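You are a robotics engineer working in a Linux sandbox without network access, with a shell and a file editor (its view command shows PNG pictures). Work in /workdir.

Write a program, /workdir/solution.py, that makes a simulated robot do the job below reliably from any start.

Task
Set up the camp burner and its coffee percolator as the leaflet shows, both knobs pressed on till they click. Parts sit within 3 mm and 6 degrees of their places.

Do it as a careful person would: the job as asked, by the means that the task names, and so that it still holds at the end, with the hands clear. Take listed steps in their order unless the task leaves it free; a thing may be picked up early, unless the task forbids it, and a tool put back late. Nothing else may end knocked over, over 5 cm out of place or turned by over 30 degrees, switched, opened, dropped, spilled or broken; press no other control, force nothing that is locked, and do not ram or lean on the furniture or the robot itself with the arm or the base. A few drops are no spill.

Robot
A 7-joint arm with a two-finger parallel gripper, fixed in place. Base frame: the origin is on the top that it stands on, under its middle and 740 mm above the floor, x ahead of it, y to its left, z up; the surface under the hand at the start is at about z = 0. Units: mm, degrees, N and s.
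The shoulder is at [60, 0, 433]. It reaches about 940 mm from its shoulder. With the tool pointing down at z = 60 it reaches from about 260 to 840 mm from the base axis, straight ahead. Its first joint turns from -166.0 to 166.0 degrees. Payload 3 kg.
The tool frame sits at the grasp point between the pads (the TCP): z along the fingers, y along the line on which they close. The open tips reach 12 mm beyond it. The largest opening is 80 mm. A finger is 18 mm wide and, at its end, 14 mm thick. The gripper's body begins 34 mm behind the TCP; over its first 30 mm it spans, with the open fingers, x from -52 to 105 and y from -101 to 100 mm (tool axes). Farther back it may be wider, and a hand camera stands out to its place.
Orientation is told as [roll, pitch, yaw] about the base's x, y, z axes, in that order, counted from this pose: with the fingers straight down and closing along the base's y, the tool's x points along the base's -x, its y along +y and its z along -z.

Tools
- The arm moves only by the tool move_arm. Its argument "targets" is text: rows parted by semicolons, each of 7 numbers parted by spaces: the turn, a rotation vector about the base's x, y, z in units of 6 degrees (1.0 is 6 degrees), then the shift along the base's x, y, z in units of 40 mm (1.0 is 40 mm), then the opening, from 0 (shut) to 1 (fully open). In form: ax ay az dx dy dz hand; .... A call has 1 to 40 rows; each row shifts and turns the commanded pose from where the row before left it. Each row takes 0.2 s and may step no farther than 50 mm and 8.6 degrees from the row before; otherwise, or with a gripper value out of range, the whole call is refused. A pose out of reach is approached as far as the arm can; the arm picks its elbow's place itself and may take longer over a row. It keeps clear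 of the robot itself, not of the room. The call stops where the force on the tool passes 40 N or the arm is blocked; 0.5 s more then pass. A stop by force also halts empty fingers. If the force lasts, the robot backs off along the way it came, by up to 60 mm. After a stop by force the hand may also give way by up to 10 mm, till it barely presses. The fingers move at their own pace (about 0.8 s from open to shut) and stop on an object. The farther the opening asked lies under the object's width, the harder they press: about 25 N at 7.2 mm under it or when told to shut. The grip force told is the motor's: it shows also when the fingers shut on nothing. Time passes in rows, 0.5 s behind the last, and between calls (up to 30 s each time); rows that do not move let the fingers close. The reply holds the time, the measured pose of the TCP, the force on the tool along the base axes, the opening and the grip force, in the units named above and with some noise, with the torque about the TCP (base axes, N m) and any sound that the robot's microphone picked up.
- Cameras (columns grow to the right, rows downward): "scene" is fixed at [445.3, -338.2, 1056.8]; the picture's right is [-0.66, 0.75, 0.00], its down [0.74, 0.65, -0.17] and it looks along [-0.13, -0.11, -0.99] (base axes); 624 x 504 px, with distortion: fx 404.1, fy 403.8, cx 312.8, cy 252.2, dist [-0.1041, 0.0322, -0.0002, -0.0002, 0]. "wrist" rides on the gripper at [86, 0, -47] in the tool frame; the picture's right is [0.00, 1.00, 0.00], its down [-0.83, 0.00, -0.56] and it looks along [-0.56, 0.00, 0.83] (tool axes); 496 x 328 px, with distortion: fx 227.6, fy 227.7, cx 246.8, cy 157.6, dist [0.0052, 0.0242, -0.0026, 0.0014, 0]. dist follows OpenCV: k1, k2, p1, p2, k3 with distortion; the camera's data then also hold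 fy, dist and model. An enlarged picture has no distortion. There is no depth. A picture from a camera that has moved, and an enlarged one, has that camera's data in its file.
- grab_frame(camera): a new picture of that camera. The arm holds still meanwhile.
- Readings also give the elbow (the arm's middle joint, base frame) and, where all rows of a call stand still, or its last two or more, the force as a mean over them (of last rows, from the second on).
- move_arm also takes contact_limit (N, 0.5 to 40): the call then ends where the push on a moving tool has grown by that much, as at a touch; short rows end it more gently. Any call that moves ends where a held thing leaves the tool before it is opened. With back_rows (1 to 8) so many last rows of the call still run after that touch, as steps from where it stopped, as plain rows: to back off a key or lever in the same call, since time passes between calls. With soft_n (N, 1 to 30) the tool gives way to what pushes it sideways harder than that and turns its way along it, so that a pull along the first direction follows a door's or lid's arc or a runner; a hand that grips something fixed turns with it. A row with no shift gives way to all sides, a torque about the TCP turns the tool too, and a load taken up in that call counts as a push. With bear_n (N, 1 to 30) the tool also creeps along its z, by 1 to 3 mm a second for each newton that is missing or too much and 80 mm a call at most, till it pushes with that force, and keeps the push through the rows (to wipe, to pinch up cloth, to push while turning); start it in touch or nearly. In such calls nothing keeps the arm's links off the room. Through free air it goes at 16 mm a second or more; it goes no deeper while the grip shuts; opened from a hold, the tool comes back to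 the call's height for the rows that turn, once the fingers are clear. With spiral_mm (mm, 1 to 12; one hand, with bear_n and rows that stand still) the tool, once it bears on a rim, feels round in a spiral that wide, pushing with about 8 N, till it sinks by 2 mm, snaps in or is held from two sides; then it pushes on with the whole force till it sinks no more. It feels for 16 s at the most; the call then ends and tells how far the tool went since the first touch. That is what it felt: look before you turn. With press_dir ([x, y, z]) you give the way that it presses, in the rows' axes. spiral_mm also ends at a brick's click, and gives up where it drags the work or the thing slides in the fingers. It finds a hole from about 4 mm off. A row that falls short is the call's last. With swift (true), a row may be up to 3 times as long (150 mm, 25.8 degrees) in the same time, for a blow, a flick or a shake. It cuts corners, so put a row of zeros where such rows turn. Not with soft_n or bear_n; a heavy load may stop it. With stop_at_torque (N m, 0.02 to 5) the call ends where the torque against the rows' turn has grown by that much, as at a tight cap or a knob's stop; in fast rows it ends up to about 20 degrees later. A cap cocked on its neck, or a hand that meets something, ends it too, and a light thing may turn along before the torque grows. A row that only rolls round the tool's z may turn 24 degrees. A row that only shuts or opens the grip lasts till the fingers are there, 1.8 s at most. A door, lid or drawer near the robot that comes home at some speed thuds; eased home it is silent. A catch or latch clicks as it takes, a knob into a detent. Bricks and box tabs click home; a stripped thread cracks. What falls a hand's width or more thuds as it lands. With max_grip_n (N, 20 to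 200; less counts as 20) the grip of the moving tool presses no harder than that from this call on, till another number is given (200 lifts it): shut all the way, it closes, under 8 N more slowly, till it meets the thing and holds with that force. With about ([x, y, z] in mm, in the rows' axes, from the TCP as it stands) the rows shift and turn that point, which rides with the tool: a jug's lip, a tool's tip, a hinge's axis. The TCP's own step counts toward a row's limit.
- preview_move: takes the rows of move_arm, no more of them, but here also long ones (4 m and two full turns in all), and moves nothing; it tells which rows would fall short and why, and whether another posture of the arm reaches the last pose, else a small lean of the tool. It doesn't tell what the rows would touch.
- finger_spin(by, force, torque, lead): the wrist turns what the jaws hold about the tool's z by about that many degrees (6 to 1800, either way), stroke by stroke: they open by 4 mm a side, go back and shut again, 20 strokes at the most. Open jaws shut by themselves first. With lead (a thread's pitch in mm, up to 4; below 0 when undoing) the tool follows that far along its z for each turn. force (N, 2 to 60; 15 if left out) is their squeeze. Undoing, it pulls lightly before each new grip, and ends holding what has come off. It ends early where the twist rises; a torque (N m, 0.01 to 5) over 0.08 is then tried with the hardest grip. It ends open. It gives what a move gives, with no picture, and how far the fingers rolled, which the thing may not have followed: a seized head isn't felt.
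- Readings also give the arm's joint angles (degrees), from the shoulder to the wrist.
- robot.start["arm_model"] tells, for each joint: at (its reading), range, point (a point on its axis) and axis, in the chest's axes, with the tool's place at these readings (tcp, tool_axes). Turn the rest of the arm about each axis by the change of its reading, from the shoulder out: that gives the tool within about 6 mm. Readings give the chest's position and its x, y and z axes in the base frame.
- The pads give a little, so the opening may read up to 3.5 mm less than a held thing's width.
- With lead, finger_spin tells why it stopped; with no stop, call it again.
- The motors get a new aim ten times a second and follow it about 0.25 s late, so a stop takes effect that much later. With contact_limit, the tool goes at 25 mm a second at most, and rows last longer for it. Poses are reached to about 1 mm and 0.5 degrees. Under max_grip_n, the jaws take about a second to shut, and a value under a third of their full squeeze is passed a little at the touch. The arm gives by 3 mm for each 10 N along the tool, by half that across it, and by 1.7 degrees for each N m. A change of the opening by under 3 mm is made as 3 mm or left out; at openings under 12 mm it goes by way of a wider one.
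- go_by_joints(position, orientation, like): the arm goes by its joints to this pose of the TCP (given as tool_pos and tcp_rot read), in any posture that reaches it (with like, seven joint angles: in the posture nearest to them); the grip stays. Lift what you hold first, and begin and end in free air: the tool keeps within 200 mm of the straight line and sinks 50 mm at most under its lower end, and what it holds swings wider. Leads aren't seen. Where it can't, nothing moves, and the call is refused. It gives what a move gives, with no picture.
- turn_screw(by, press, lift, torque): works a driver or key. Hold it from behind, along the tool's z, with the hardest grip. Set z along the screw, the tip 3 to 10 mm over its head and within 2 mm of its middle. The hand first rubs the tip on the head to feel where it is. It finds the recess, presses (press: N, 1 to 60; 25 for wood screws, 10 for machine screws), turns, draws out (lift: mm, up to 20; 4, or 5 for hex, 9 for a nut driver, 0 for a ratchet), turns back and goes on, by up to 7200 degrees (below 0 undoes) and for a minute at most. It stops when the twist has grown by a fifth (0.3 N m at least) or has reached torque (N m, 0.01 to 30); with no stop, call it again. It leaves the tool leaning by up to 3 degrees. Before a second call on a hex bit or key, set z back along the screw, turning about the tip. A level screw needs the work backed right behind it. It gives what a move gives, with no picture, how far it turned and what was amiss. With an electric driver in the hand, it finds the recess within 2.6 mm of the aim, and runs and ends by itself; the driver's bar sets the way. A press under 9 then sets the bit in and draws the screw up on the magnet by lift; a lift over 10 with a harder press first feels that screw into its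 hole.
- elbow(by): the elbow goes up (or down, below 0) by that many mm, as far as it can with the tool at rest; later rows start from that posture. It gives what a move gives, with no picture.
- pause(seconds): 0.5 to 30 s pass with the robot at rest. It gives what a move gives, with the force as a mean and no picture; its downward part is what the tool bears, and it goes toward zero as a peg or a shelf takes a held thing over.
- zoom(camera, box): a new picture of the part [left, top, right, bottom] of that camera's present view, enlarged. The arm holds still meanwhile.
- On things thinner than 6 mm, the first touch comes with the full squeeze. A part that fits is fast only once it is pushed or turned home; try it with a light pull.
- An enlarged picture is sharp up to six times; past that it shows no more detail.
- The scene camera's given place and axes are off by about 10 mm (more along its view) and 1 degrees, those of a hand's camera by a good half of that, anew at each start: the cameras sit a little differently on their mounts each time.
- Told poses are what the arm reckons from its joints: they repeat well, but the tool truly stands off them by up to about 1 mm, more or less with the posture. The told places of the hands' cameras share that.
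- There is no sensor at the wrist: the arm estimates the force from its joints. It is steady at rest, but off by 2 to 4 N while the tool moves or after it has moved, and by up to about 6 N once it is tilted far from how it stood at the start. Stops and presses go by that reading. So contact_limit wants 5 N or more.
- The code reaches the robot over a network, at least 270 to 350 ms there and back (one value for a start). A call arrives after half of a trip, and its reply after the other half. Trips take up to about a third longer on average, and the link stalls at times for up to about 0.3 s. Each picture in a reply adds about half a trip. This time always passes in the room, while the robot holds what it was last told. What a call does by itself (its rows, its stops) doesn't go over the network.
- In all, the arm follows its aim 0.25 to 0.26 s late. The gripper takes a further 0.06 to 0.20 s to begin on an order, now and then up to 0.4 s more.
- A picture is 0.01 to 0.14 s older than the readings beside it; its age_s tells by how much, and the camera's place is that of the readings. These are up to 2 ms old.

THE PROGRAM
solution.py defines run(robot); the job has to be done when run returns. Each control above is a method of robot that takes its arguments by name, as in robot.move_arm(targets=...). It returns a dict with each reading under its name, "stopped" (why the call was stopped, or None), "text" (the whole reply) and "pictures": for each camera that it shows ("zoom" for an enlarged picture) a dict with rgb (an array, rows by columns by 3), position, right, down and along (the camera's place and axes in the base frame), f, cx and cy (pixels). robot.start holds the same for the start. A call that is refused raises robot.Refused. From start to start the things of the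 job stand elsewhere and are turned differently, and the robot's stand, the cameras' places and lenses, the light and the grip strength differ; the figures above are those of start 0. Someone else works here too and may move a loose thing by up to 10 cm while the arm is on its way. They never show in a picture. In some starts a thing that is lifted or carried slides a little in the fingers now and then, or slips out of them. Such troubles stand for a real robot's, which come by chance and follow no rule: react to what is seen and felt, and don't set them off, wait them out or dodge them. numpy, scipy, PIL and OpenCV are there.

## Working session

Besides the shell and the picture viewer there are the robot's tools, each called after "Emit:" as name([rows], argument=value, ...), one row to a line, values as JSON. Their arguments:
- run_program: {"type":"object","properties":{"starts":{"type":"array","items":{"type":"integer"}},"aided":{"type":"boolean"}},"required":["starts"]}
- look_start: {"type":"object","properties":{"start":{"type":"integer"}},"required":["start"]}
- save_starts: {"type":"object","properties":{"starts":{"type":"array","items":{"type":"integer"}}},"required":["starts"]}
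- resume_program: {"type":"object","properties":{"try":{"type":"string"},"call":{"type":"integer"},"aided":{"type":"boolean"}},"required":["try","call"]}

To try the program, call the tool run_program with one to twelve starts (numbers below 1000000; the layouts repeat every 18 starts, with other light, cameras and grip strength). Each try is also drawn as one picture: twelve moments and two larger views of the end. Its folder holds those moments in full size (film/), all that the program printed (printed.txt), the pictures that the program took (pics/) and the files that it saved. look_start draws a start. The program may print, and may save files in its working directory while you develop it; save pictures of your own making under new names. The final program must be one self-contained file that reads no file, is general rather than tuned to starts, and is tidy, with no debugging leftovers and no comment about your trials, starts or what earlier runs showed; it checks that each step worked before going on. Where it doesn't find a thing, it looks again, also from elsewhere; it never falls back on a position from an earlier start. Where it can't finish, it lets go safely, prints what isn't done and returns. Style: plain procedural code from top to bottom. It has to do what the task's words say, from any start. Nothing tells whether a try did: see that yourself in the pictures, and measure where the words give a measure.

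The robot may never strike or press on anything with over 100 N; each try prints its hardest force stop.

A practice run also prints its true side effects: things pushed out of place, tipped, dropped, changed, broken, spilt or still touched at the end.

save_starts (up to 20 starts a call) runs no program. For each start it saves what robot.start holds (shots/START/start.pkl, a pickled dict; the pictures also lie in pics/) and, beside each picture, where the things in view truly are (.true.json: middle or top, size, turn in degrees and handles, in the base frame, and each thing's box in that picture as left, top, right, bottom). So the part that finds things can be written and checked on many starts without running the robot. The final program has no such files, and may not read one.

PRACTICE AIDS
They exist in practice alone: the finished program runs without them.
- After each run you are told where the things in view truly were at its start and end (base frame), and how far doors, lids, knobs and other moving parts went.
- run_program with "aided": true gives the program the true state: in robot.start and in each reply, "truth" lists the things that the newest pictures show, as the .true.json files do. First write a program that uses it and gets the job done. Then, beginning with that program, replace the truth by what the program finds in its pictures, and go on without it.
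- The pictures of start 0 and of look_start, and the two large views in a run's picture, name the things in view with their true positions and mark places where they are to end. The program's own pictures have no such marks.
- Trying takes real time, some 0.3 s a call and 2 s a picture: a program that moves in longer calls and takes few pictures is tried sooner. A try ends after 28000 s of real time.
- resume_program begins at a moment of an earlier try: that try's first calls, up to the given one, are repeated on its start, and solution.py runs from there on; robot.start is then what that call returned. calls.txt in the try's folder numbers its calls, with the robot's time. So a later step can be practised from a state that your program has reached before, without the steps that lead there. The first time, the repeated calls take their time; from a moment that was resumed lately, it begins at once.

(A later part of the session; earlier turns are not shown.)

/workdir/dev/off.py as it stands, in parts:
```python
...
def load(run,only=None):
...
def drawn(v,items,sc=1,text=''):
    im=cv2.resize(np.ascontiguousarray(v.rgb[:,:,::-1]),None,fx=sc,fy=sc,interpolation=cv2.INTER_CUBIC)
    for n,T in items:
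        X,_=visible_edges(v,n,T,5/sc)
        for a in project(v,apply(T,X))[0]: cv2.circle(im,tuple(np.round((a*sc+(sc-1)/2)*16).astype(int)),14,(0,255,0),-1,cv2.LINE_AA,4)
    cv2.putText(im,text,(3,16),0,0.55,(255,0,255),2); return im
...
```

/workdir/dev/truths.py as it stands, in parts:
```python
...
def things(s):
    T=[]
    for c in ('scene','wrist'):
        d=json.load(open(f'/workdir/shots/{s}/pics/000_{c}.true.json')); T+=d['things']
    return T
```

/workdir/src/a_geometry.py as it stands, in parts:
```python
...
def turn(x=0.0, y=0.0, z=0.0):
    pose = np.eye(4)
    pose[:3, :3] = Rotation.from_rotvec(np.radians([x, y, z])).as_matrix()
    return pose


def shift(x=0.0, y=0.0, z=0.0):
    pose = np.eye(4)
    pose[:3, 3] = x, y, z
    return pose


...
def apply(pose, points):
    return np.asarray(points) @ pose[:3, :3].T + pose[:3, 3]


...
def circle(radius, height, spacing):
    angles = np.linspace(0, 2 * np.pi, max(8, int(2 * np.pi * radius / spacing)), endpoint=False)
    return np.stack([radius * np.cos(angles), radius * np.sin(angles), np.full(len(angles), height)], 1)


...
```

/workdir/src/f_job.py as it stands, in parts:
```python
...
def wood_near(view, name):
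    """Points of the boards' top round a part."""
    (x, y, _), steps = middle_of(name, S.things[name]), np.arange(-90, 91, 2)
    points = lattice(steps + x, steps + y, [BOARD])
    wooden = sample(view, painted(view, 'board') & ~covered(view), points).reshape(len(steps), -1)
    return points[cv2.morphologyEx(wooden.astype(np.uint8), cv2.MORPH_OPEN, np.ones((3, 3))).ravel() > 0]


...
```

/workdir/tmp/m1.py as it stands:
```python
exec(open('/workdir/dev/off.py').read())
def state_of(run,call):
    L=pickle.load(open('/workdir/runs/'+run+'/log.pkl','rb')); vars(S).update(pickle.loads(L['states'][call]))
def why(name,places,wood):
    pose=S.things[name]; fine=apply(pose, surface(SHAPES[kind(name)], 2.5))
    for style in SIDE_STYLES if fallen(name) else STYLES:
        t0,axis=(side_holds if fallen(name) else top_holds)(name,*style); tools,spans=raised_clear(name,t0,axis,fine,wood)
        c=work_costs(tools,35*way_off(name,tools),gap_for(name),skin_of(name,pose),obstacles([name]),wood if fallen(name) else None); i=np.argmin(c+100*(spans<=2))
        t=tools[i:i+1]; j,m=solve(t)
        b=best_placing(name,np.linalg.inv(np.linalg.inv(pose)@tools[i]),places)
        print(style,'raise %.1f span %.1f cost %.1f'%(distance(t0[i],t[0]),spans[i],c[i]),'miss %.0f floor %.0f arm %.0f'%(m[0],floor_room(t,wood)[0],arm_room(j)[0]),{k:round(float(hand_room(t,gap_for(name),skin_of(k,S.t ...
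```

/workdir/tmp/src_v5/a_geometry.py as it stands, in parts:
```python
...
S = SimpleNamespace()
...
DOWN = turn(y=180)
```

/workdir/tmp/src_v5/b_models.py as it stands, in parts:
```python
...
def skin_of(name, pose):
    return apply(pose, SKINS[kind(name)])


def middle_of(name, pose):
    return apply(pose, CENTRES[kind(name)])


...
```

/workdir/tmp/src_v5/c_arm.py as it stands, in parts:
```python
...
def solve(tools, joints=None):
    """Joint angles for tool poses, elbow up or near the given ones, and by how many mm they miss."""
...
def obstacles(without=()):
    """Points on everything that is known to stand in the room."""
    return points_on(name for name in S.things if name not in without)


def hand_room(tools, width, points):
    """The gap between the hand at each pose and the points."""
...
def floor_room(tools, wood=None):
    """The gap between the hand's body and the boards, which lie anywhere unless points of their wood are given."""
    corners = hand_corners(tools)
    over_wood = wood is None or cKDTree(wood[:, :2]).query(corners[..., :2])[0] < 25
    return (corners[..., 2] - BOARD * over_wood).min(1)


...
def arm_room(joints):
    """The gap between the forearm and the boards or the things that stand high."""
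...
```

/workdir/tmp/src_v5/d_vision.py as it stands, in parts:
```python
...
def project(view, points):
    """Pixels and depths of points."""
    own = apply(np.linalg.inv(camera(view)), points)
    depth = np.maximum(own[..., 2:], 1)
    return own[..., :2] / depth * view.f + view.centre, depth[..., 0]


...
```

```bash
cd /workdir && cat src/d_vision.py
```

```text
# ---------------------------------------------------------------- pictures

def told_camera(picture):
    pose = shift(*picture['position'])
    axes = np.stack([picture['right'], picture['down'], picture['along']], 1)
    pose[:3, :3] = Rotation.from_matrix(axes).as_matrix()
    return pose


def make_view(picture):
    """A picture without distortion and in nearly linear light, with its camera's data."""
    rgb, centre = np.asarray(picture['rgb']), np.array([picture['cx'], picture['cy']])
    lens = np.array([[picture['f'], 0, centre[0]], [0, picture.get('fy', picture['f']), centre[1]], [0, 0, 1]])
    if np.any(picture.get('dist')):
        plain = np.array([[picture['f'], 0, centre[0]], [0, picture['f'], centre[1]], [0, 0, 1]])
        maps = cv2.initUndistortRectifyMap(lens, np.array(picture['dist']), None, plain, rgb.shape[1::-1], cv2.CV_32F)
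        rgb = cv2.remap(rgb, *maps, cv2.INTER_CUBIC, borderMode=cv2.BORDER_REPLICATE)
    light = cv2.GaussianBlur((rgb.astype(np.float32) / 255) ** 1.8, (0, 0), 0.9)
    balanced = np.minimum(rgb / S.cast, 255 / S.cast.max()).astype(np.float32) / 255
    tones = cv2.cvtColor(cv2.GaussianBlur(balanced, (0, 0), 0.6), cv2.COLOR_RGB2HSV)
    tones[..., 0] = (tones[..., 0] + 60) % 360 - 60
    view = SimpleNamespace(rgb=rgb, light=light, tones=tones, told=told_camera(picture), f=picture['f'],
                           centre=centre, size=np.array(rgb.shape[1::-1]), width=S.width, maps={})
    view.tool = view.told @ np.linalg.inv(S.mount)
    view.load = (S.held, view.tool @ S.grip) if S.held else None
    view.number = S.count  #dev
    return view


def camera(view):
    return view.told @ S.mount_error


def project(view, points):
    """Pixels and depths of points."""
    own = apply(np.linalg.inv(camera(view)), points)
    depth = np.maximum(own[..., 2:], 1)
    return own[..., :2] / depth * view.f + view.centre, depth[..., 0]


def inside(view, pixels):
    return ((pixels > 3) & (pixels < view.size - 4)).all(-1)


def sample(view, image, points):
    """The values of an image of the view at points in the room; zero outside it."""
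    pixels = project(view, points)[0]
    column, row = (np.clip(pixels[..., i] + 0.5, 0, view.size[i] - 1).astype(np.int32) for i in (0, 1))
    return image[row, column] * inside(view, pixels)


def snapshot():
    return make_view(S.robot.grab_frame(camera='wrist')['pictures']['wrist'])


def close_up(points, margin):
    """An enlarged picture of the hand camera that holds the points and so many mm round them."""
    lens = S.robot.start['pictures']['wrist']
    size = np.array(lens['rgb'].shape[1::-1])
    own = apply(np.linalg.inv(S.tool @ S.mount @ S.mount_error), points)
    depth = np.maximum(own[:, 2:], 20)
    pixels = np.clip(own[:, :2] / depth * lens['f'] + [lens['cx'], lens['cy']], 0, size)
    span = np.ptp(pixels, axis=0) + 2 * margin * lens['f'] / np.median(depth)
    span = np.round(size * np.clip((span / size).max(), 1 / 6, 1))
    corner = np.round(np.clip((pixels.min(0) + pixels.max(0) - span) / 2, 0, size - span))
    box = [int(value) for value in (*corner, *(corner + span))]
    return make_view(S.robot.zoom(camera='wrist', box=box)['pictures']['zoom'])


FINGER_SHAPE = [slab([(-1, 12), (15, 12), (16, -5), (26, -22), (26, -34), (9, -34), (9, -20), (-1, -7)],
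                     9.5, turn(z=90), drawn=False)]


def fingers(view):
    return [view.tool @ turn(z=side) @ shift(y=view.width / 2) for side in (0, 180)]


def in_sight(view, name, pose, points):
    """Which points of a thing neither it, nor other things, nor the fingers hide."""
    eye = camera(view)[:3, 3]
    screens = [(solids_of(name, pose), pose)]
    screens += [(SHAPES[kind(other)], at) for other, at in S.things.items() if other not in (name, S.held)
                and other != 'rack' and (other in LARGE or distance(at, pose) < 200)]
    screens += [(FINGER_SHAPE, at) for at in fingers(view)]
    if view.load and view.load[0] != name:
        screens.append((SHAPES[kind(view.load[0])], view.load[1]))
    seen = inside(view, project(view, points)[0])
    for solids, at in screens:
        if seen.any():
            seen[seen] = ~hidden(solids, at, points[seen], eye)
    return seen


def visible_edges(view, name, pose, pixels_apart):
    """Points and directions, in a thing's own frame, of its edges that a view should show."""
    eye = apply(np.linalg.inv(pose), camera(view)[:3, 3])
    points, directions = outline(solids_of(name, pose), eye, max(0.7, pixels_apart * np.linalg.norm(eye) / view.f))
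    seen = in_sight(view, name, pose, apply(pose, points))
    return points[seen], directions[seen]


def edge_pixels(view, pose, points, directions):
    """Pixels, normals in the picture and depths of a thing's edge points."""
    pixels, depth = project(view, apply(pose, points))
    along = unit(project(view, apply(pose, points + 0.05 * directions))[0] - pixels)
    return pixels, along[:, ::-1] * [-1, 1], depth


# ---------------------------------------------------------------- matching edges

def balance(normals):
    """Weights for edge points, with which a few edges across a thing count beside many along it."""
    doubled = (normals[:, 0] + 1j * normals[:, 1]) ** 2
    weights = 1 / (1.15 + (doubled * doubled.mean().conjugate()).real)
    return weights / weights.mean()


def nearest_edges(view, pixels, normals, reach):
    """How many pixels along its normal each point lies from an edge, and how clear that edge is (0 to 1)."""
    steps = np.arange(-int(reach) - 3, int(reach) + 4, dtype=np.float32)
    profile = 0
    for aside in (-1.5, 0, 1.5):
        at = (pixels + aside * normals[:, ::-1] * [-1, 1])[:, None] + normals[:, None] * steps[:, None]
        profile += cv2.remap(view.light, at.astype(np.float32), None, cv2.INTER_LINEAR, borderMode=cv2.BORDER_REPLICATE)
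    slope = np.linalg.norm(profile[:, 2:] - profile[:, :-2], axis=2)
    before, middle, after = slope[:, :-2], slope[:, 1:-1], slope[:, 2:]
    contrast = middle / np.sqrt(np.linalg.norm(profile[:, 2:-2], axis=2) + 0.1)
    clear = np.clip((contrast - 0.02) / 0.08, 0, 1.5) * ((middle >= before) & (middle > after))
    best = np.arange(len(pixels)), (clear * np.exp(-0.5 * (steps[2:-2] / (0.6 * reach)) ** 2)).argmax(1)
    bend = np.minimum(before[best] - 2 * middle[best] + after[best], -1e-6)
    offsets = steps[2:-2][best[1]] + np.clip(0.5 * (before[best] - after[best]) / bend, -0.5, 0.5)
    return offsets, np.minimum(clear[best], 1)


def edge_maps(view, scale):
    """For twelve directions, how near each pixel of the reduced picture is to an edge across it."""
    if scale not in view.maps:
        image = cv2.resize(view.light, None, fx=1 / scale, fy=1 / scale, interpolation=cv2.INTER_AREA)
        dx, dy = (cv2.Sobel(image, cv2.CV_32F, *order) for order in ((1, 0), (0, 1)))
        norm = 1.8 * (3 * np.linalg.norm(image, axis=2) + 0.1)
        xx, xy, yy = ((a * b).sum(2) / norm for a, b in ((dx, dx), (dx, dy), (dy, dy)))
        maps = []
        for angle in np.arange(12) * np.pi / 12:
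            c, s = float(np.cos(angle)), float(np.sin(angle))
            across = np.sqrt(np.abs(c * c * xx + 2 * c * s * xy + s * s * yy))
            along = np.sqrt(np.abs(s * s * xx - 2 * c * s * xy + c * c * yy))
            strength = np.maximum(across - 2 * along - 0.01, 0)
            maps.append(np.pad(cv2.GaussianBlur(strength / (strength + 0.05), (0, 0), 0.7), 1))
        view.maps[scale] = np.array(maps)
    return view.maps[scale]


def sweep(view, name, pose, offsets, pitch):
    """How well a thing's edges match with it shifted by each offset; these lie so many mm apart."""
    depth = project(view, pose[:3, 3])[1]
    scale = max(1, int(0.8 * pitch * view.f / depth + 0.5))
    points, directions = visible_edges(view, name, pose, max(3, 2 * scale))
    if len(points) < 8:
        return np.zeros(len(offsets))
    maps = edge_maps(view, scale)
    normals = edge_pixels(view, pose, points, directions)[1]
    layers = np.round(np.arctan2(normals[:, 1], normals[:, 0]) * 12 / np.pi).astype(int) % 12
    pixels = (project(view, apply(pose, points) + offsets[:, None])[0] + 0.5) / scale + 1
    column, row = (np.clip(pixels[..., i], 0, maps.shape[2 - i] - 1).astype(np.int32) for i in (0, 1))
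    return maps[layers, row, column] @ balance(normals) / (len(points) + 4)


def fit(views, name, pose, spread, reach, axes=np.eye(3)):
    """Draws a thing's edges onto those of views, from a reach of so many mm down to a pixel or two.

    spread tells how far the pose may be off: mm along, then degrees about the given axes.
    Returns the pose, the share of its edges that were found, and the information on the pose.
    """
    frame = np.kron(np.eye(2), axes)
    prior, start = frame @ np.diag(1 / np.square(spread, dtype=float)) @ frame.T, pose
    for index, coarseness in enumerate([*np.linspace(1, 0, 8), 0, 0]):
        if index % 4 == 0:
            edges = [(view, *visible_edges(view, name, pose, 4)) for view in views]
            edges = [entry for entry in edges if len(entry[1]) >= 12]
            if not edges:
                return start, 0.0, np.zeros((6, 6))
        information, pull, shares = 0, prior @ difference(pose, start), []
        for view, points, directions in edges:
            pixel_reach = 2 * max(0.5 * reach * view.f / project(view, start[:3, 3])[1], 1) ** coarseness
            pixels, normals, depth = edge_pixels(view, pose, points, directions)
            offsets, clear = nearest_edges(view, pixels, normals, pixel_reach)
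            slant = (normals * (pixels - view.centre)).sum(1, keepdims=True) / view.f
            push = np.hstack([normals, -slant]) @ camera(view)[:3, :3].T * (view.f / depth)[:, None]
            effect = np.hstack([push, np.radians(np.cross(points @ pose[:3, :3].T, push))])
            weights = clear / (1 + (2.5 * offsets / pixel_reach) ** 2) ** 2 / pixel_reach ** 2
            information = information + effect.T @ (effect * weights[:, None])
            pull = pull + effect.T @ (weights * offsets)
            shares.extend(balance(normals) * clear * np.exp(-0.5 * offsets ** 2))
        pose = moved(pose, np.linalg.solve(information + prior, pull))
    return pose, float(np.mean(shares)), information


def match(views, name, starts, reach, spread, axes=np.eye(3), pitch=1.0, depth=0):
    """The best fit from several starts, each tried up to reach mm along the first two axes and depth along the third."""
    steps = np.arange(-reach, reach + 0.1, pitch)
    offsets = lattice(steps, steps, np.arange(-depth, depth + 0.1, pitch)) @ axes.T
    scores = np.array([sum(sweep(view, name, start, offsets, pitch) for view in views) for start in starts])
    fits = [fit(views, name, shift(*offsets[scores[index].argmax()]) @ starts[index], spread, 1.5 * pitch, axes)
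            for index in np.argsort(-scores.max(1))[:4]]
    return max(fits, key=lambda result: result[1])


# ---------------------------------------------------------------- telling the things apart

# The least and the most hue (degrees), saturation and brightness of each thing.
SILVER, BLUE, DARK = ((-60, 0, 0.27), (300, 0.24, 1)), ((205, 0.2, 0), (248, 1, 1)), ((-60, 0, 0), (300, 0.45, 0.38))
PAINTS = {'burner': ((70, 0.09, 0.12), (185, 0.55, 0.7)), 'pot': BLUE, 'lid': BLUE, 'knobbed lid': BLUE,
          'gas knob': ((-20, 0.42, 0.2), (16, 1, 1)), 'lid knob': ((20, 0.5, 0.25), (37, 1, 1)),
          'burner head': ((35, 0.53, 0.2), (60, 1, 1)), 'burner cap': ((-60, 0, 0), (300, 0.25, 0.4)),
          'basket': SILVER, 'spreader plate': SILVER, 'pump stem': SILVER, 'stem foot': SILVER,
          'support': DARK, 'full rack': DARK, 'board': ((26, 0.18, 0.22), (52, 0.52, 1))}
# The height of the rim by which each thing is best known.
MAIN_RIM = {'gas knob': 14, 'burner head': 26, 'burner cap': 13, 'support': 44, 'pot': 120, 'pump stem': 3,
            'basket': 38, 'spreader plate': 3, 'lid': 8, 'lid knob': 13, 'knobbed lid': 8}
# The tilts at which a fallen part may rest, each with the tilt under which it falls to the rest before it.
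RESTS = {'gas knob': {90: 45, 180: 103}, 'burner head': {45: 10, 90: 78, 180: 102}, 'burner cap': {90: 72, 180: 92},
         'support': {90: 5}, 'pot': {92: 25, 180: 135}, 'pump stem': {101: 20}, 'basket': {90: 50, 180: 112},
         'spreader plate': {160: 76, 180: 170}, 'lid': {160: 75, 180: 170}, 'lid knob': {95: 38, 180: 92},
         'knobbed lid': {140: 60}}
KEYED = ('burner', 'support', 'pot', 'full rack')


def painted(view, name):
    """A mask of the pixels that have a thing's colour."""
    return cv2.inRange(view.tones, *PAINTS[kind(name)]) > 0


def covered(view, without=()):
    """A mask of the pixels that the fingers and the known things take up."""
    mask = np.zeros(view.size[::-1], np.uint8)
    skins = [skin_of(name, pose) for name, pose in S.things.items() if name not in (*LARGE, 'rack', S.held, *without)]
    for skin in skins + [apply(pose, surface(FINGER_SHAPE, 20)) for pose in fingers(view)]:
        cv2.fillConvexPoly(mask, cv2.convexHull(project(view, skin)[0].astype(np.int32)), 1)
    return mask > 0


def share_in_sight(view, name, pose):
    """How much of a thing's edges neither the picture's border nor anything else hides."""
    eye, solids = camera(view)[:3, 3], solids_of(name, pose)
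    points = apply(pose, outline(solids, apply(np.linalg.inv(pose), eye), 3)[0])
    return in_sight(view, name, pose, points[~hidden(solids, pose, points, eye)]).mean()


def likeness(view, name, pose, quality):
    """The quality of a fit, lowered if the thing's colour isn't there or little of it is in sight.

    The rack's wooden ring is told from the lid knob by its dark hole.
    """
    skin = SKINS[kind(name)]
    skin = skin[in_sight(view, name, pose, apply(pose, skin))]
    middle, rim = (sample(view, view.tones[..., 2], apply(pose, circle(radius, 15, 2))).mean() for radius in (5, 14))
    if not len(skin) or name == 'lid knob' and not astray(pose) and middle < 0.65 * rim:
        return 0.0
    colour = sample(view, painted(view, name), apply(pose, skin * (1 if name == 'full rack' else [0.9, 0.9, 1]))).mean()
    return quality * min(1, colour / 0.55) * min(1, share_in_sight(view, name, pose) / 0.65)


def turned_to_handle(view, pose):
    """The pot's pose turned to where its dark handle shows, if it shows."""
    yaws = np.arange(0, 360, 3)
    bar = np.vstack([spaced(a, b, 5) for a, b in loop(np.array([(54, 0, 104), (72, 0, 102), (78, 0, 52), (56, 0, 40)]))[:3]])
    points = np.array([apply(pose @ turn(z=yaw), bar) for yaw in yaws])
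    seen = ~hidden(SHAPES['pot'][:1], pose, points.reshape(-1, 3), camera(view)[:3, 3]).reshape(len(yaws), -1)
    shade = np.log(sample(view, view.tones[..., 2], points) + 0.03)
    darker = np.minimum(np.roll(shade, 3, 0), np.roll(shade, -3, 0)) - shade
    scores = (np.tanh(3 * darker) * sample(view, painted(view, 'support'), points) * seen).sum(1)
    return pose @ turn(z=yaws[scores.argmax()]) if scores.max() > 5 else pose


def stances(view, name, pose, feet, most_lean=0):
    """Poses with the foot at given heights, level or leaning, that keep a part's main rim on its line of sight."""
    eye, height = camera(view)[:3, 3], MAIN_RIM[kind(name)]
    sight = apply(pose, (0, 0, height)) - eye
    step = min(7, 330 / SKINS[kind(name)][:, 2].max())
    leans = [turn(*axis) for lean in np.arange(step, most_lean, step) for axis in circle(lean, 0, 1.2 * step)]
    return [shift(*(eye + sight * (foot + lean[2, 2] * height - eye[2]) / sight[2])) @ lean
            @ turn(z=heading(pose)) @ shift(z=-height) for lean in leans or [np.eye(4)] for foot in feet]


def match_rack(view, support, pitch):
    """The best fit of the full rack to a view in which one of its supports seems to stand so, either way round."""
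    starts = [shift(*support[:2, 3], BOARD) @ turn(z=heading(support) + yaw) @ flip @ np.linalg.inv(holder)
              for yaw in (0, -3, 3, -6, 6) for holder in HOLDERS.values()
              for flip in (np.eye(4), turn(z=180), shift(x=-15) @ turn(z=180))]
    return match([view], 'full rack', starts, 6, [9, 9, 0.7, 0.3, 0.3, 4], pitch=pitch)


def wood_share(view, name, pose):
    """How much of the ground round a part is a board's wood."""
    around = circle(RADII[kind(name)] + 6, pose[2, 3] if tilt(pose) < 26 else 4, 3) + middle_of(name, pose) * [1, 1, 0]
    around = around[in_sight(view, name, pose, around)]
    return sample(view, painted(view, 'board'), around).mean() if len(around) > 8 else 0.5


def measure_loose(view, name, pose):
    """The pose of a part near the given one, on the table, a board or a board's edge, and how like the part it looks."""
    spin = 5 if kind(name) in KEYED else 0.01
    if name == 'full rack':
        best = match_rack(view, pose, 1.5)
    elif astray(pose):
        best = match([view], name, [pose], 2, [1, 1, 0.2, 0.4, 0.4, 1], camera(view)[:3, :3])
    elif kind(name) == 'support':
        near = distance(camera(view), pose) < 220
        best, farther = (match([view], name, [pose], reach, [2, 2, 0.5, 0.5, 0.5, 1]) for reach in (5 if near else 1, 9))
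        if farther[1] > best[1] + 0.2:
            best = farther
    else:
        wood = wood_share(view, name, pose)
        starts = stances(view, name, pose, [BOARD] if wood > 0.8 else [0, BOARD])
        best = match([view], name, starts, 5, [9, 9, 0.7, 0.5, 0.5, spin])
        starts = stances(view, name, best[0], [5.5], 12 if name == 'pot' else 25) + [pose]
        leaning = match([view], name, starts, 4, [9, 9, 1.5, 5, 5, spin])
        if leaning[1] > best[1] + (0.15 if wood > 0.8 else 0.04):
            best = leaning
    if name == 'pot' and not astray(pose):
        best = match([view], name, [turned_to_handle(view, best[0]) @ turn(z=yaw) for yaw in (0, -2, 2)], 1, [2, 2, 1, 1, 1, 3])
    return best[0], likeness(view, name, *best[:2])


def attitudes(name, tilts):
    """Poses that tip a part about its middle by the given angles to every side."""
    keyed, step = kind(name) in KEYED, np.clip(300 / SIZES[kind(name)], 8, 18)
    return np.array([turn(z=yaw) @ turn(y=angle) @ turn(z=spin) @ shift(*-CENTRES[kind(name)]) for angle in tilts
                     for yaw in np.linspace(0, 360, int((1 if keyed else np.sin(np.radians(angle))) * 360 / step) + 1, False)
                     for spin in ((0, 90, 270) if kind(name) == 'support' and angle > 45 else (90,))])


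def on_the_ground(name, poses):
    """The poses shifted so that the part's lowest point is at height zero."""
    lowest = (poses[:, 2, :3] @ SKINS[kind(name)].T).min(1) + poses[:, 2, 3]
    return shifted(poses, np.outer(lowest, [0, 0, -1]))


def measure_any_way(views, name, middle):
    """The pose of a part that lies any way up near a place, and how like the part it looks in views from all round.

    The pose that explains the most edges wins; one that would hang in the air counts less.
    """
    step, results = np.clip(300 / SIZES[kind(name)], 9, 18), []
    for tilts in np.array_split(np.linspace(0, 180, int(180 / step) + 1), 6):
        pose = match(views, name, shift(*middle) @ attitudes(name, tilts), 16, [9] * 6, pitch=4, depth=12)[0]
        if kind(name) in KEYED:
            pose = match(views, name, [pose @ turn(z=yaw) for yaw in range(0, 360, 8)], 2, [4] * 6, pitch=2)[0]
        about = middle_of(name, pose)
        starts = [shift(*about) @ turn(*axis) @ shift(*-about) @ pose for axis in [np.zeros(3), *circle(3.5, 0, 3)]]
        pose, quality, _ = match(views, name, starts, 3, [4] * 6, pitch=1.5, depth=4.5)
        lowest, wood = skin_of(name, pose)[:, 2].min(), np.mean([wood_share(view, name, pose) for view in views])
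        score = np.mean([likeness(view, name, pose, quality) for view in views]) * (lowest > -3)
        resting = BOARD * (wood > 0.85) - 2.5 < lowest < BOARD * (wood > 0.1) + 2.5
        edges = sum(len(visible_edges(view, name, pose, 4)[0]) for view in views)
        results.append(((score - 0.3) * edges * (1 if resting else 0.6), pose, score))
    note('  any way', *('%.0f:%.2f/%.0f' % (tilt(pose), score, evidence) for evidence, pose, score in results))  #dev
    return max(results, key=lambda entry: entry[0])[1:]


def likely_poses(view, name):
    """Where a view may show a thing that isn't known yet, as likeness and pose, the likeliest first."""
    any_way, racked = name in S.fallen, name == 'full rack'
    cue = 'support' if racked else 'stem foot' if name == 'pump stem' and not any_way else kind(name)
    mask, wood = painted(view, cue) & ~covered(view, S.built if name == 'burner' else ()), painted(view, 'board')
    skin = SKINS[cue][::len(SKINS[cue]) // 30] * [0.8, 0.8, 1]
    ways = [turn(z=yaw) for yaw in range(0, 360, 15 if racked else 360)]
    if any_way:
        ways = on_the_ground(name, attitudes(name, [0, *RESTS[cue]]))
    steps, tiles, found = np.arange(-30, 30, 2.5), np.arange(-600, 601, 60), []

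    def promise(entry):
        off = np.linalg.norm(entry[1][:2, 3] - S.fallen[name][:2]) if any_way else 0
        return entry[0] / (1 + (off / 300) ** 2)

    for tile in lattice(tiles, tiles, [0 if name == 'burner' else 6]):
        place, offsets = shift(*tile + S.middle), lattice(steps, steps, [0])
        within = np.linalg.norm(tile) < (620 if any_way else 520) and wall_room(place[:3, 3]) > 60
        if not within or not inside(view, project(view, place[:3, 3])[0]):
            continue
        if racked:
            offsets = offsets[sample(view, wood, apply(place, circle(28, 0, 8)) + offsets[:, None]).mean(1) > 0.45]
        for pose in place @ ways:
            shares = sample(view, mask, apply(pose, skin) + offsets[:, None]).mean(1)
            fitting = np.flatnonzero(shares > 0.35)
            if len(fitting):
                scores = sweep(view, cue, pose, offsets[fitting], 2.5) * np.minimum(shares[fitting], 0.7)
                found.append((scores.max(), shift(*offsets[fitting[scores.argmax()]]) @ pose))
    results, tried = [], []
    for _, pose in sorted(found, key=promise, reverse=True):
        if len(tried) < 5 + 3 * any_way and all(np.linalg.norm(middle_of(cue, pose) - other) > 20 for other in tried):
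            starts = [pose @ turn(z=yaw) for yaw in range(0, 360, 8 if cue in KEYED else 360)]
            lean = 5 if any_way else 0.5
            pose, quality, _ = match([view], cue, starts, 7.5, [9, 9, 6, lean, lean, 5], pitch=1.5)
            tried.append(middle_of(cue, pose))
            if racked:
                pose, quality, _ = match_rack(view, pose, 2.0)
            results.append((likeness(view, name if racked else cue, pose, quality), pose if any_way else upright(pose)))
    return sorted(results, key=promise, reverse=True)


def leaflet_pose(views):
    """How well views show the leaflet, a white sheet that leans back from the burner, and its pose."""
    whites = [(np.log(view.tones[..., 2] * (1 - view.tones[..., 1]) + 0.02) + 4) * ~covered(view) for view in views]
    inner, outer = (apply(SHEET, np.vstack([spaced(a, b, np.linalg.norm(b - a) / 14)
                                            for a, b in rectangle(210 + rim, 150 + rim, 0)['segments']]))
                    for rim in (-6, 7))
    offsets, found = lattice(range(-240, 241, 6), range(120, 380, 6), [0]), []
    for yaw in np.arange(0, 360, 2.5):
        frame, scores = shift(*S.middle) @ turn(z=yaw), 0
        for view, white in zip(views, whites):
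            within, without = (sample(view, white, apply(frame, rim + offsets[:, None])) for rim in (inner, outer))
            scores += ((np.tanh(4 * (within - without)) - 0.5) * (within * without > 0)).mean(1)
        found.append((scores.max(), frame @ shift(*offsets[scores.argmax()])))
    score, pose = max(found, key=lambda entry: entry[0])
    return score, upright(fit(views[-1:], 'leaflet', pose, [9, 9, 0.5, 0.1, 0.1, 3], 10)[0])
```

```bash
cd /workdir && cat > tmp/x1.py <<'E'
exec(open('/workdir/tmp/m1.py').read())
V=load('041_start86',only=range(95,104)); state_of('041_start86',330)
view=[v for v in V if v.wide][-1]
name='pump stem'; wood=wood_near(view,name)
skin, middle, far = skin_of(name, S.things[name]), middle_of(name, S.things[name]), obstacles([name])
ground = skin[:, 2].min(); print(ground,len(wood))
L=np.linalg.inv(S.things['leaflet'])
for k,p in S.things.items(): print(k,apply(L,p[:3,3]).round())
in_the_way = cKDTree(np.vstack([far, wood - [0, 0, 4]] if ground < 5 else [far]))
for angle in range(0, 360, 15):
    way = turn(z=angle)[:3, 0]
    gaps = [min(in_the_way.query(skin[::2] + length * way)[0].min(), 35) for length in (0, 10, 20, 30, 40)]
    print(angle,(L[:3,:3]@way).round(1),np.round(gaps),S.tabletop.find_simplex((middle + 40 * way)[:2]))
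im=drawn(view,[(name,S.things[name])],2)
for a in project(view,wood)[0]: cv2.circle(im,tuple((a*2).astype(int)),1,(0,0,255),-1)
cv2.imwrite('/workdir/tmp/m.png',im)
E
python3 tmp/x1.py
```

```text
0.28834406115231204 39
stand [-450.  -26.   -0.]
robot [-450.  -26.   -0.]
burner [ -59. -240.    0.]
leaflet [-0.  0.  0.]
pot [ -59. -240.   78.]
lid [ 115. -335.    8.]
lid knob [-292. -196.    8.]
basket [ 275. -273.    8.]
spreader plate [ 235. -384.    8.]
support 1 [ -62. -189.   34.]
support 2 [-102. -268.   34.]
support 3 [ -14. -263.   34.]
rack [-228. -298.    8.]
gas knob [ -55. -330.   26.]
burner head [ -59. -241.   35.]
burner cap [ -59. -241.   55.]
pump stem [ 17. -43.  25.]
0 [ 1. -0.  0.] [19. 20. 20. 20. 21.] 9
15 [1.  0.2 0. ] [19. 17. 15. 13. 12.] 9
30 [0.9 0.5 0. ] [19. 15. 11.  8.  4.] 9
45 [0.7 0.7 0. ] [19. 13.  8.  3.  0.] 9
60 [0.5 0.8 0. ] [19. 12.  5.  2.  1.] -1
75 [0.3 1.  0. ] [19. 11.  3.  2.  1.] -1
90 [0. 1. 0.] [19. 11.  4.  2.  2.] -1
105 [-0.2  1.   0. ] [19. 10.  2.  1.  1.] -1
120 [-0.5  0.9  0. ] [19. 11.  5.  2.  1.] -1
135 [-0.7  0.7  0. ] [19. 13.  6.  3.  2.] 9
150 [-0.8  0.5  0. ] [19. 15.  9.  5.  3.] 9
165 [-1.   0.3  0. ] [19. 17. 14. 11.  8.] 9
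180 [-1.  0.  0.] [19. 19. 19. 18. 18.] 9
195 [-1.  -0.2  0. ] [19. 22. 24. 26. 28.] 9
210 [-0.9 -0.5  0. ] [19. 24. 28. 33. 35.] 9
225 [-0.7 -0.7  0. ] [19. 26. 32. 35. 35.] 9
240 [-0.5 -0.8  0. ] [19. 27. 35. 35. 35.] 9
255 [-0.3 -1.   0. ] [19. 28. 35. 35. 35.] 9
270 [-0. -1.  0.] [19. 29. 35. 35. 35.] 9
285 [ 0.2 -1.   0. ] [19. 29. 35. 35. 35.] 9
300 [ 0.5 -0.9  0. ] [19. 28. 35. 35. 34.] 9
315 [ 0.7 -0.7  0. ] [19. 26. 34. 35. 32.] 9
330 [ 0.8 -0.5  0. ] [19. 24. 30. 35. 35.] 9
345 [ 1.  -0.3  0. ] [19. 22. 25. 28. 31.] 9
```

View /workdir/tmp/m.png

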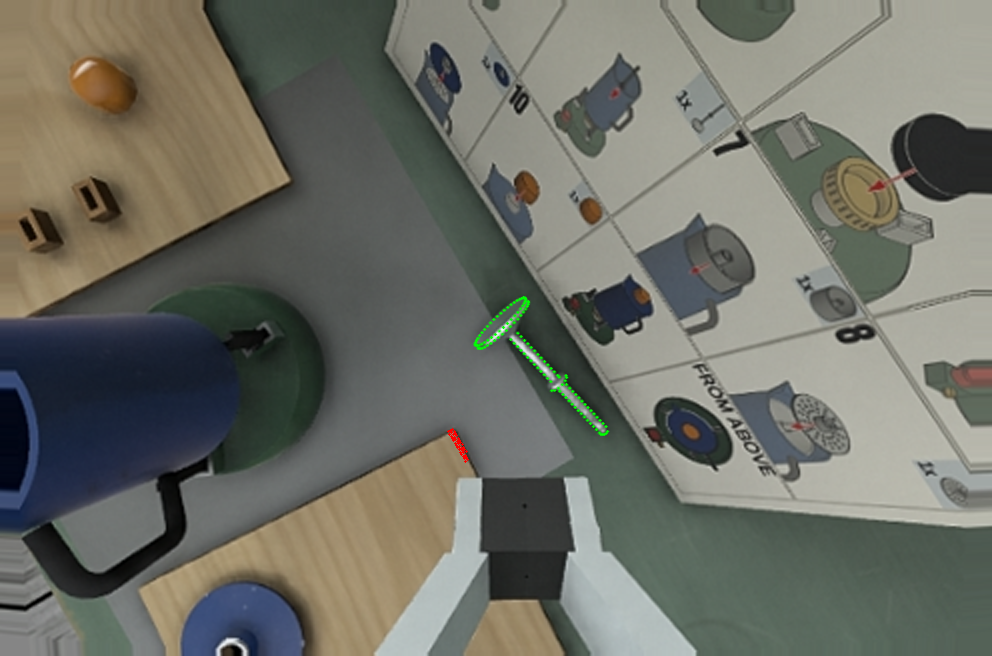

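```bash
cd /workdir && cat > tmp/x1.py <<'E'
exec(open('/workdir/tmp/m1.py').read())
V=load('041_start86',only=range(95,104)); state_of('041_start86',330)
view=[v for v in V if v.wide][-1]
name='pump stem'; wood=wood_near(view,name); S.tight=True
skin, middle, far = skin_of(name, S.things[name]), middle_of(name, S.things[name]), obstacles([name])
ground = skin[:, 2].min()
for angle in (0,180,210,240,270,285,315):
    way = turn(z=angle)[:3, 0]
    swath = skin[np.abs(np.cross(way, skin - middle)[:, 2]) < 20]
    tips = shift(*middle[:2], ground + 3) @ shift(*way * (((swath - middle) @ way).min() - 15))
    for yaw, pitch in product((0, 180), (-22, -12, 0, 15, 30)):
        start = tips @ turn(z=angle + yaw) @ DOWN @ turn(y=pitch) @ shift(z=-12 - 9 * abs(np.tan(np.radians(pitch))))
        tools = np.array([shift(*length * way) @ start for length in (0, 23, 46)])
        j,m=solve(tools)
        print(angle,yaw,pitch,'skin %.1f'%hand_room(tools[:1], 0, skin)[0],'miss',m.round(),'floor',floor_room(tools).round(),'arm',arm_room(j).round(),'hand',hand_room(tools,0,far).round(),'up',hand_room(shift(z=50)@tools,0,far).round())
E
python3 tmp/x1.py
```

```text
0 0 -22 skin 8.1 miss [41. 19.  0.] floor [15. 15. 15.] arm [-10. -10.  -9.] hand [0. 0. 0.] up [0. 0. 0.]
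0 0 -12 skin 6.8 miss [0. 0. 0.] floor [34. 34. 34.] arm [2. 3. 3.] hand [0. 0. 0.] up [0. 0. 0.]
0 0 0 skin 2.8 miss [0. 0. 0.] floor [41. 41. 41.] arm [13. 14. 15.] hand [0. 0. 0.] up [0. 0. 0.]
0 0 15 skin 0.0 miss [0. 0. 0.] floor [37. 37. 37.] arm [24. 25. 25.] hand [0. 0. 0.] up [0. 0. 0.]
0 0 30 skin 0.0 miss [0. 0. 0.] floor [23. 23. 23.] arm [27. 27. 28.] hand [0. 0. 0.] up [0. 0. 0.]
0 180 -22 skin 0.0 miss [0. 0. 0.] floor [15. 15. 15.] arm [26. 27. 28.] hand [0. 0. 0.] up [0. 0. 0.]
0 180 -12 skin 0.0 miss [0. 0. 0.] floor [34. 34. 34.] arm [22. 23. 24.] hand [0. 0. 0.] up [0. 0. 0.]
0 180 0 skin 2.8 miss [0. 0. 0.] floor [41. 41. 41.] arm [13. 14. 15.] hand [0. 0. 0.] up [0. 0. 0.]
0 180 15 skin 7.0 miss [0. 0. 0.] floor [37. 37. 37.] arm [-1. -1. -0.] hand [0. 0. 0.] up [0. 0. 0.]
0 180 30 skin 9.9 miss [130. 106.  82.] floor [23. 23. 23.] arm [-18. -19. -19.] hand [0. 0. 0.] up [0. 0. 0.]
180 0 -22 skin 8.6 miss [0. 0. 0.] floor [15. 15. 15.] arm [32. 31. 30.] hand [0. 0. 0.] up [0. 0. 0.]
180 0 -12 skin 6.6 miss [0. 0. 0.] floor [34. 34. 34.] arm [28. 27. 26.] hand [0. 0. 0.] up [0. 0. 0.]
180 0 0 skin 6.0 miss [0. 0. 0.] floor [41. 41. 41.] arm [18. 18. 17.] hand [0. 0. 0.] up [0. 0. 0.]
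180 0 15 skin 4.5 miss [0. 0. 0.] floor [37. 37. 37.] arm [3. 2. 2.] hand [0. 0. 0.] up [0. 0. 0.]
180 0 30 skin 2.0 miss [ 0.  2. 24.] floor [23. 23. 23.] arm [-18. -19. -20.] hand [0. 0. 0.] up [0. 0. 0.]
180 180 -22 skin 0.0 miss [0. 0. 0.] floor [15. 15. 15.] arm [-6. -7. -8.] hand [0. 0. 0.] up [0. 0. 0.]
180 180 -12 skin 2.5 miss [0. 0. 0.] floor [34. 34. 34.] arm [7. 6. 5.] hand [0. 0. 0.] up [0. 0. 0.]
180 180 0 skin 6.0 miss [0. 0. 0.] floor [41. 41. 41.] arm [18. 18. 17.] hand [0. 0. 0.] up [0. 0. 0.]
180 180 15 skin 7.0 miss [0. 0. 0.] floor [37. 37. 37.] arm [29. 28. 28.] hand [0. 0. 0.] up [0. 0. 0.]
180 180 30 skin 11.1 miss [0. 0. 0.] floor [23. 23. 23.] arm [32. 31. 31.] hand [0. 0. 0.] up [0. 0. 0.]
210 0 -22 skin 8.7 miss [0. 0. 0.] floor [15. 15. 15.] arm [-27. -18.  -9.] hand [0. 0. 0.] up [0. 0. 0.]
210 0 -12 skin 6.7 miss [0. 0. 0.] floor [34. 34. 34.] arm [-15.  -6.   2.] hand [0. 0. 0.] up [0. 0. 0.]
210 0 0 skin 6.1 miss [0. 0. 0.] floor [41. 41. 41.] arm [-8. -1.  8.] hand [0. 0. 0.] up [0. 0. 0.]
210 0 15 skin 4.7 miss [0. 0. 0.] floor [37. 37. 37.] arm [ 3. 13. 20.] hand [0. 0. 0.] up [0. 0. 0.]
210 0 30 skin 2.3 miss [0. 0. 0.] floor [23. 23. 23.] arm [  8.  -2. -12.] hand [0. 0. 0.] up [0. 0. 0.]
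210 180 -22 skin 0.0 miss [0. 0. 0.] floor [15. 15. 15.] arm [-7.  2. 10.] hand [0. 0. 0.] up [0. 0. 0.]
210 180 -12 skin 2.3 miss [0. 0. 0.] floor [34. 34. 34.] arm [-7.  0.  8.] hand [0. 0. 0.] up [0. 0. 0.]
210 180 0 skin 6.1 miss [0. 0. 0.] floor [41. 41. 41.] arm [-8. -1.  7.] hand [0. 0. 0.] up [0. 0. 0.]
210 180 15 skin 7.1 miss [0. 0. 0.] floor [37. 37. 37.] arm [-18.  -9.  -1.] hand [0. 0. 0.] up [0. 0. 0.]
210 180 30 skin 11.2 miss [0. 0. 0.] floor [23. 23. 23.] arm [-40. -32. -23.] hand [0. 0. 0.] up [0. 0. 0.]
240 0 -22 skin 7.4 miss [17. 14. 11.] floor [15. 15. 15.] arm [-55. -55. -49.] hand [0. 0. 0.] up [0. 0. 0.]
240 0 -12 skin 7.0 miss [6. 5. 4.] floor [34. 34. 34.] arm [-52. -36. -20.] hand [0. 0. 0.] up [0. 0. 0.]
240 0 0 skin 6.3 miss [1. 0. 0.] floor [41. 41. 41.] arm [-17.   0.  17.] hand [0. 0. 0.] up [ 0.  0. 10.]
240 0 15 skin 4.0 miss [0. 0. 0.] floor [37. 37. 37.] arm [15. 30. 28.] hand [ 0.  0. 12.] up [ 4. 20. 30.]
240 0 30 skin 1.9 miss [0. 0. 0.] floor [23. 23. 23.] arm [38. 31. 21.] hand [ 0.  9. 24.] up [16. 30. 30.]
240 180 -22 skin 2.8 miss [0. 0. 0.] floor [15. 15. 15.] arm [32. 32. 22.] hand [ 0.  2. 18.] up [10. 26. 30.]
240 180 -12 skin 4.5 miss [0. 0. 0.] floor [34. 34. 34.] arm [10. 25. 24.] hand [ 0.  0. 10.] up [ 4. 17. 30.]
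240 180 0 skin 6.3 miss [0. 0. 0.] floor [41. 41. 41.] arm [-5.  9. 23.] hand [0. 0. 3.] up [ 0.  8. 24.]
240 180 15 skin 7.1 miss [0. 0. 0.] floor [37. 37. 37.] arm [-23.  -8.   7.] hand [0. 0. 0.] up [ 0.  1. 13.]
240 180 30 skin 8.8 miss [0. 0. 0.] floor [23. 23. 23.] arm [-58. -42. -26.] hand [0. 0. 0.] up [0. 0. 0.]
270 0 -22 skin 9.0 miss [2. 1. 1.] floor [15. 15. 15.] arm [-48. -29.  -9.] hand [0. 0. 0.] up [0. 0. 0.]
270 0 -12 skin 8.0 miss [0. 0. 0.] floor [34. 34. 34.] arm [-16.   0.  16.] hand [0. 0. 0.] up [0. 0. 0.]
270 0 0 skin 4.1 miss [0. 0. 0.] floor [41. 41. 41.] arm [-1. 15. 26.] hand [0. 0. 0.] up [ 0.  0. 12.]
270 0 15 skin 0.0 miss [0. 0. 0.] floor [37. 37. 37.] arm [34. 24.  5.] hand [ 0.  2. 19.] up [ 4. 23. 30.]
270 0 30 skin 0.0 miss [0. 0. 0.] floor [23. 23. 23.] arm [ 20.   2. -18.] hand [ 9. 29. 22.] up [30. 30. 30.]
270 180 -22 skin 0.0 miss [0. 0. 0.] floor [15. 15. 15.] arm [35. 16. -4.] hand [ 6. 26. 30.] up [30. 30. 30.]
270 180 -12 skin 0.0 miss [0. 0. 0.] floor [34. 34. 34.] arm [25. 27.  9.] hand [ 3. 24. 30.] up [29. 30. 30.]
270 180 0 skin 4.1 miss [0. 0. 0.] floor [41. 41. 41.] arm [-1. 15. 26.] hand [ 0. 13. 30.] up [17. 30. 30.]
270 180 15 skin 8.3 miss [0. 0. 0.] floor [37. 37. 37.] arm [-19.  -3.  12.] hand [ 0.  0. 14.] up [ 0. 19. 30.]
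270 180 30 skin 10.0 miss [0. 0. 0.] floor [23. 23. 23.] arm [-46. -28. -11.] hand [0. 0. 0.] up [ 0.  2. 21.]
285 0 -22 skin 9.1 miss [0. 0. 0.] floor [15. 15. 15.] arm [-22.  -8.   7.] hand [0. 0. 0.] up [0. 0. 0.]
285 0 -12 skin 6.4 miss [0. 0. 0.] floor [34. 34. 34.] arm [-14.   1.  16.] hand [0. 0. 0.] up [0. 0. 0.]
285 0 0 skin 0.0 miss [0. 0. 0.] floor [41. 41. 41.] arm [-0. 16. 28.] hand [0. 0. 0.] up [ 0.  0. 12.]
285 0 15 skin 0.0 miss [0. 0. 0.] floor [37. 37. 37.] arm [37. 25.  9.] hand [ 0.  2. 19.] up [ 6. 24. 30.]
285 0 30 skin 0.0 miss [0. 0. 0.] floor [23. 23. 23.] arm [ 15.  -2. -17.] hand [ 9. 28. 30.] up [30. 30. 30.]
285 180 -22 skin 0.0 miss [0. 0. 0.] floor [15. 15. 15.] arm [30. 13. -3.] hand [ 6. 25. 30.] up [30. 30. 30.]
285 180 -12 skin 0.0 miss [0. 0. 0.] floor [34. 34. 34.] arm [29. 28. 13.] hand [ 3. 23. 30.] up [28. 30. 30.]
285 180 0 skin 0.0 miss [0. 0. 0.] floor [41. 41. 41.] arm [-0. 16. 28.] hand [ 0. 12. 30.] up [18. 30. 30.]
285 180 15 skin 8.2 miss [0. 0. 0.] floor [37. 37. 37.] arm [-16.  -2.  13.] hand [ 0.  0. 14.] up [ 0. 19. 30.]
285 180 30 skin 10.1 miss [0. 0. 0.] floor [23. 23. 23.] arm [-32. -17.  -2.] hand [0. 0. 0.] up [ 0.  2. 21.]
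315 0 -22 skin 5.7 miss [0. 0. 0.] floor [15. 15. 15.] arm [-16.  -8.   1.] hand [0. 0. 0.] up [0. 0. 0.]
315 0 -12 skin 2.3 miss [0. 0. 0.] floor [34. 34. 34.] arm [-13.  -2.   8.] hand [0. 0. 0.] up [0. 0. 4.]
315 0 0 skin 0.0 miss [0. 0. 0.] floor [41. 41. 41.] arm [-1. 12. 24.] hand [0. 0. 0.] up [ 0.  1. 16.]
315 0 15 skin 0.9 miss [0. 0. 0.] floor [37. 37. 37.] arm [31. 41. 36.] hand [0. 0. 4.] up [ 2. 11. 27.]
315 0 30 skin 0.0 miss [0. 0. 0.] floor [23. 23. 23.] arm [37. 35. 28.] hand [ 0.  0. 13.] up [10. 23. 30.]
315 180 -22 skin 0.6 miss [0. 0. 0.] floor [15. 15. 15.] arm [42. 37. 35.] hand [0. 0. 8.] up [ 4. 17. 30.]
315 180 -12 skin 1.5 miss [0. 0. 0.] floor [34. 34. 34.] arm [24. 37. 36.] hand [0. 0. 1.] up [ 2. 10. 24.]
315 180 0 skin 0.0 miss [0. 0. 0.] floor [41. 41. 41.] arm [-1. 12. 24.] hand [0. 0. 0.] up [ 0.  1. 16.]
315 180 15 skin 3.3 miss [0. 0. 0.] floor [37. 37. 37.] arm [-15.  -5.   5.] hand [0. 0. 0.] up [0. 0. 7.]
315 180 30 skin 9.3 miss [0. 0. 0.] floor [23. 23. 23.] arm [-29. -19.  -8.] hand [0. 0. 0.] up [0. 0. 0.]
```

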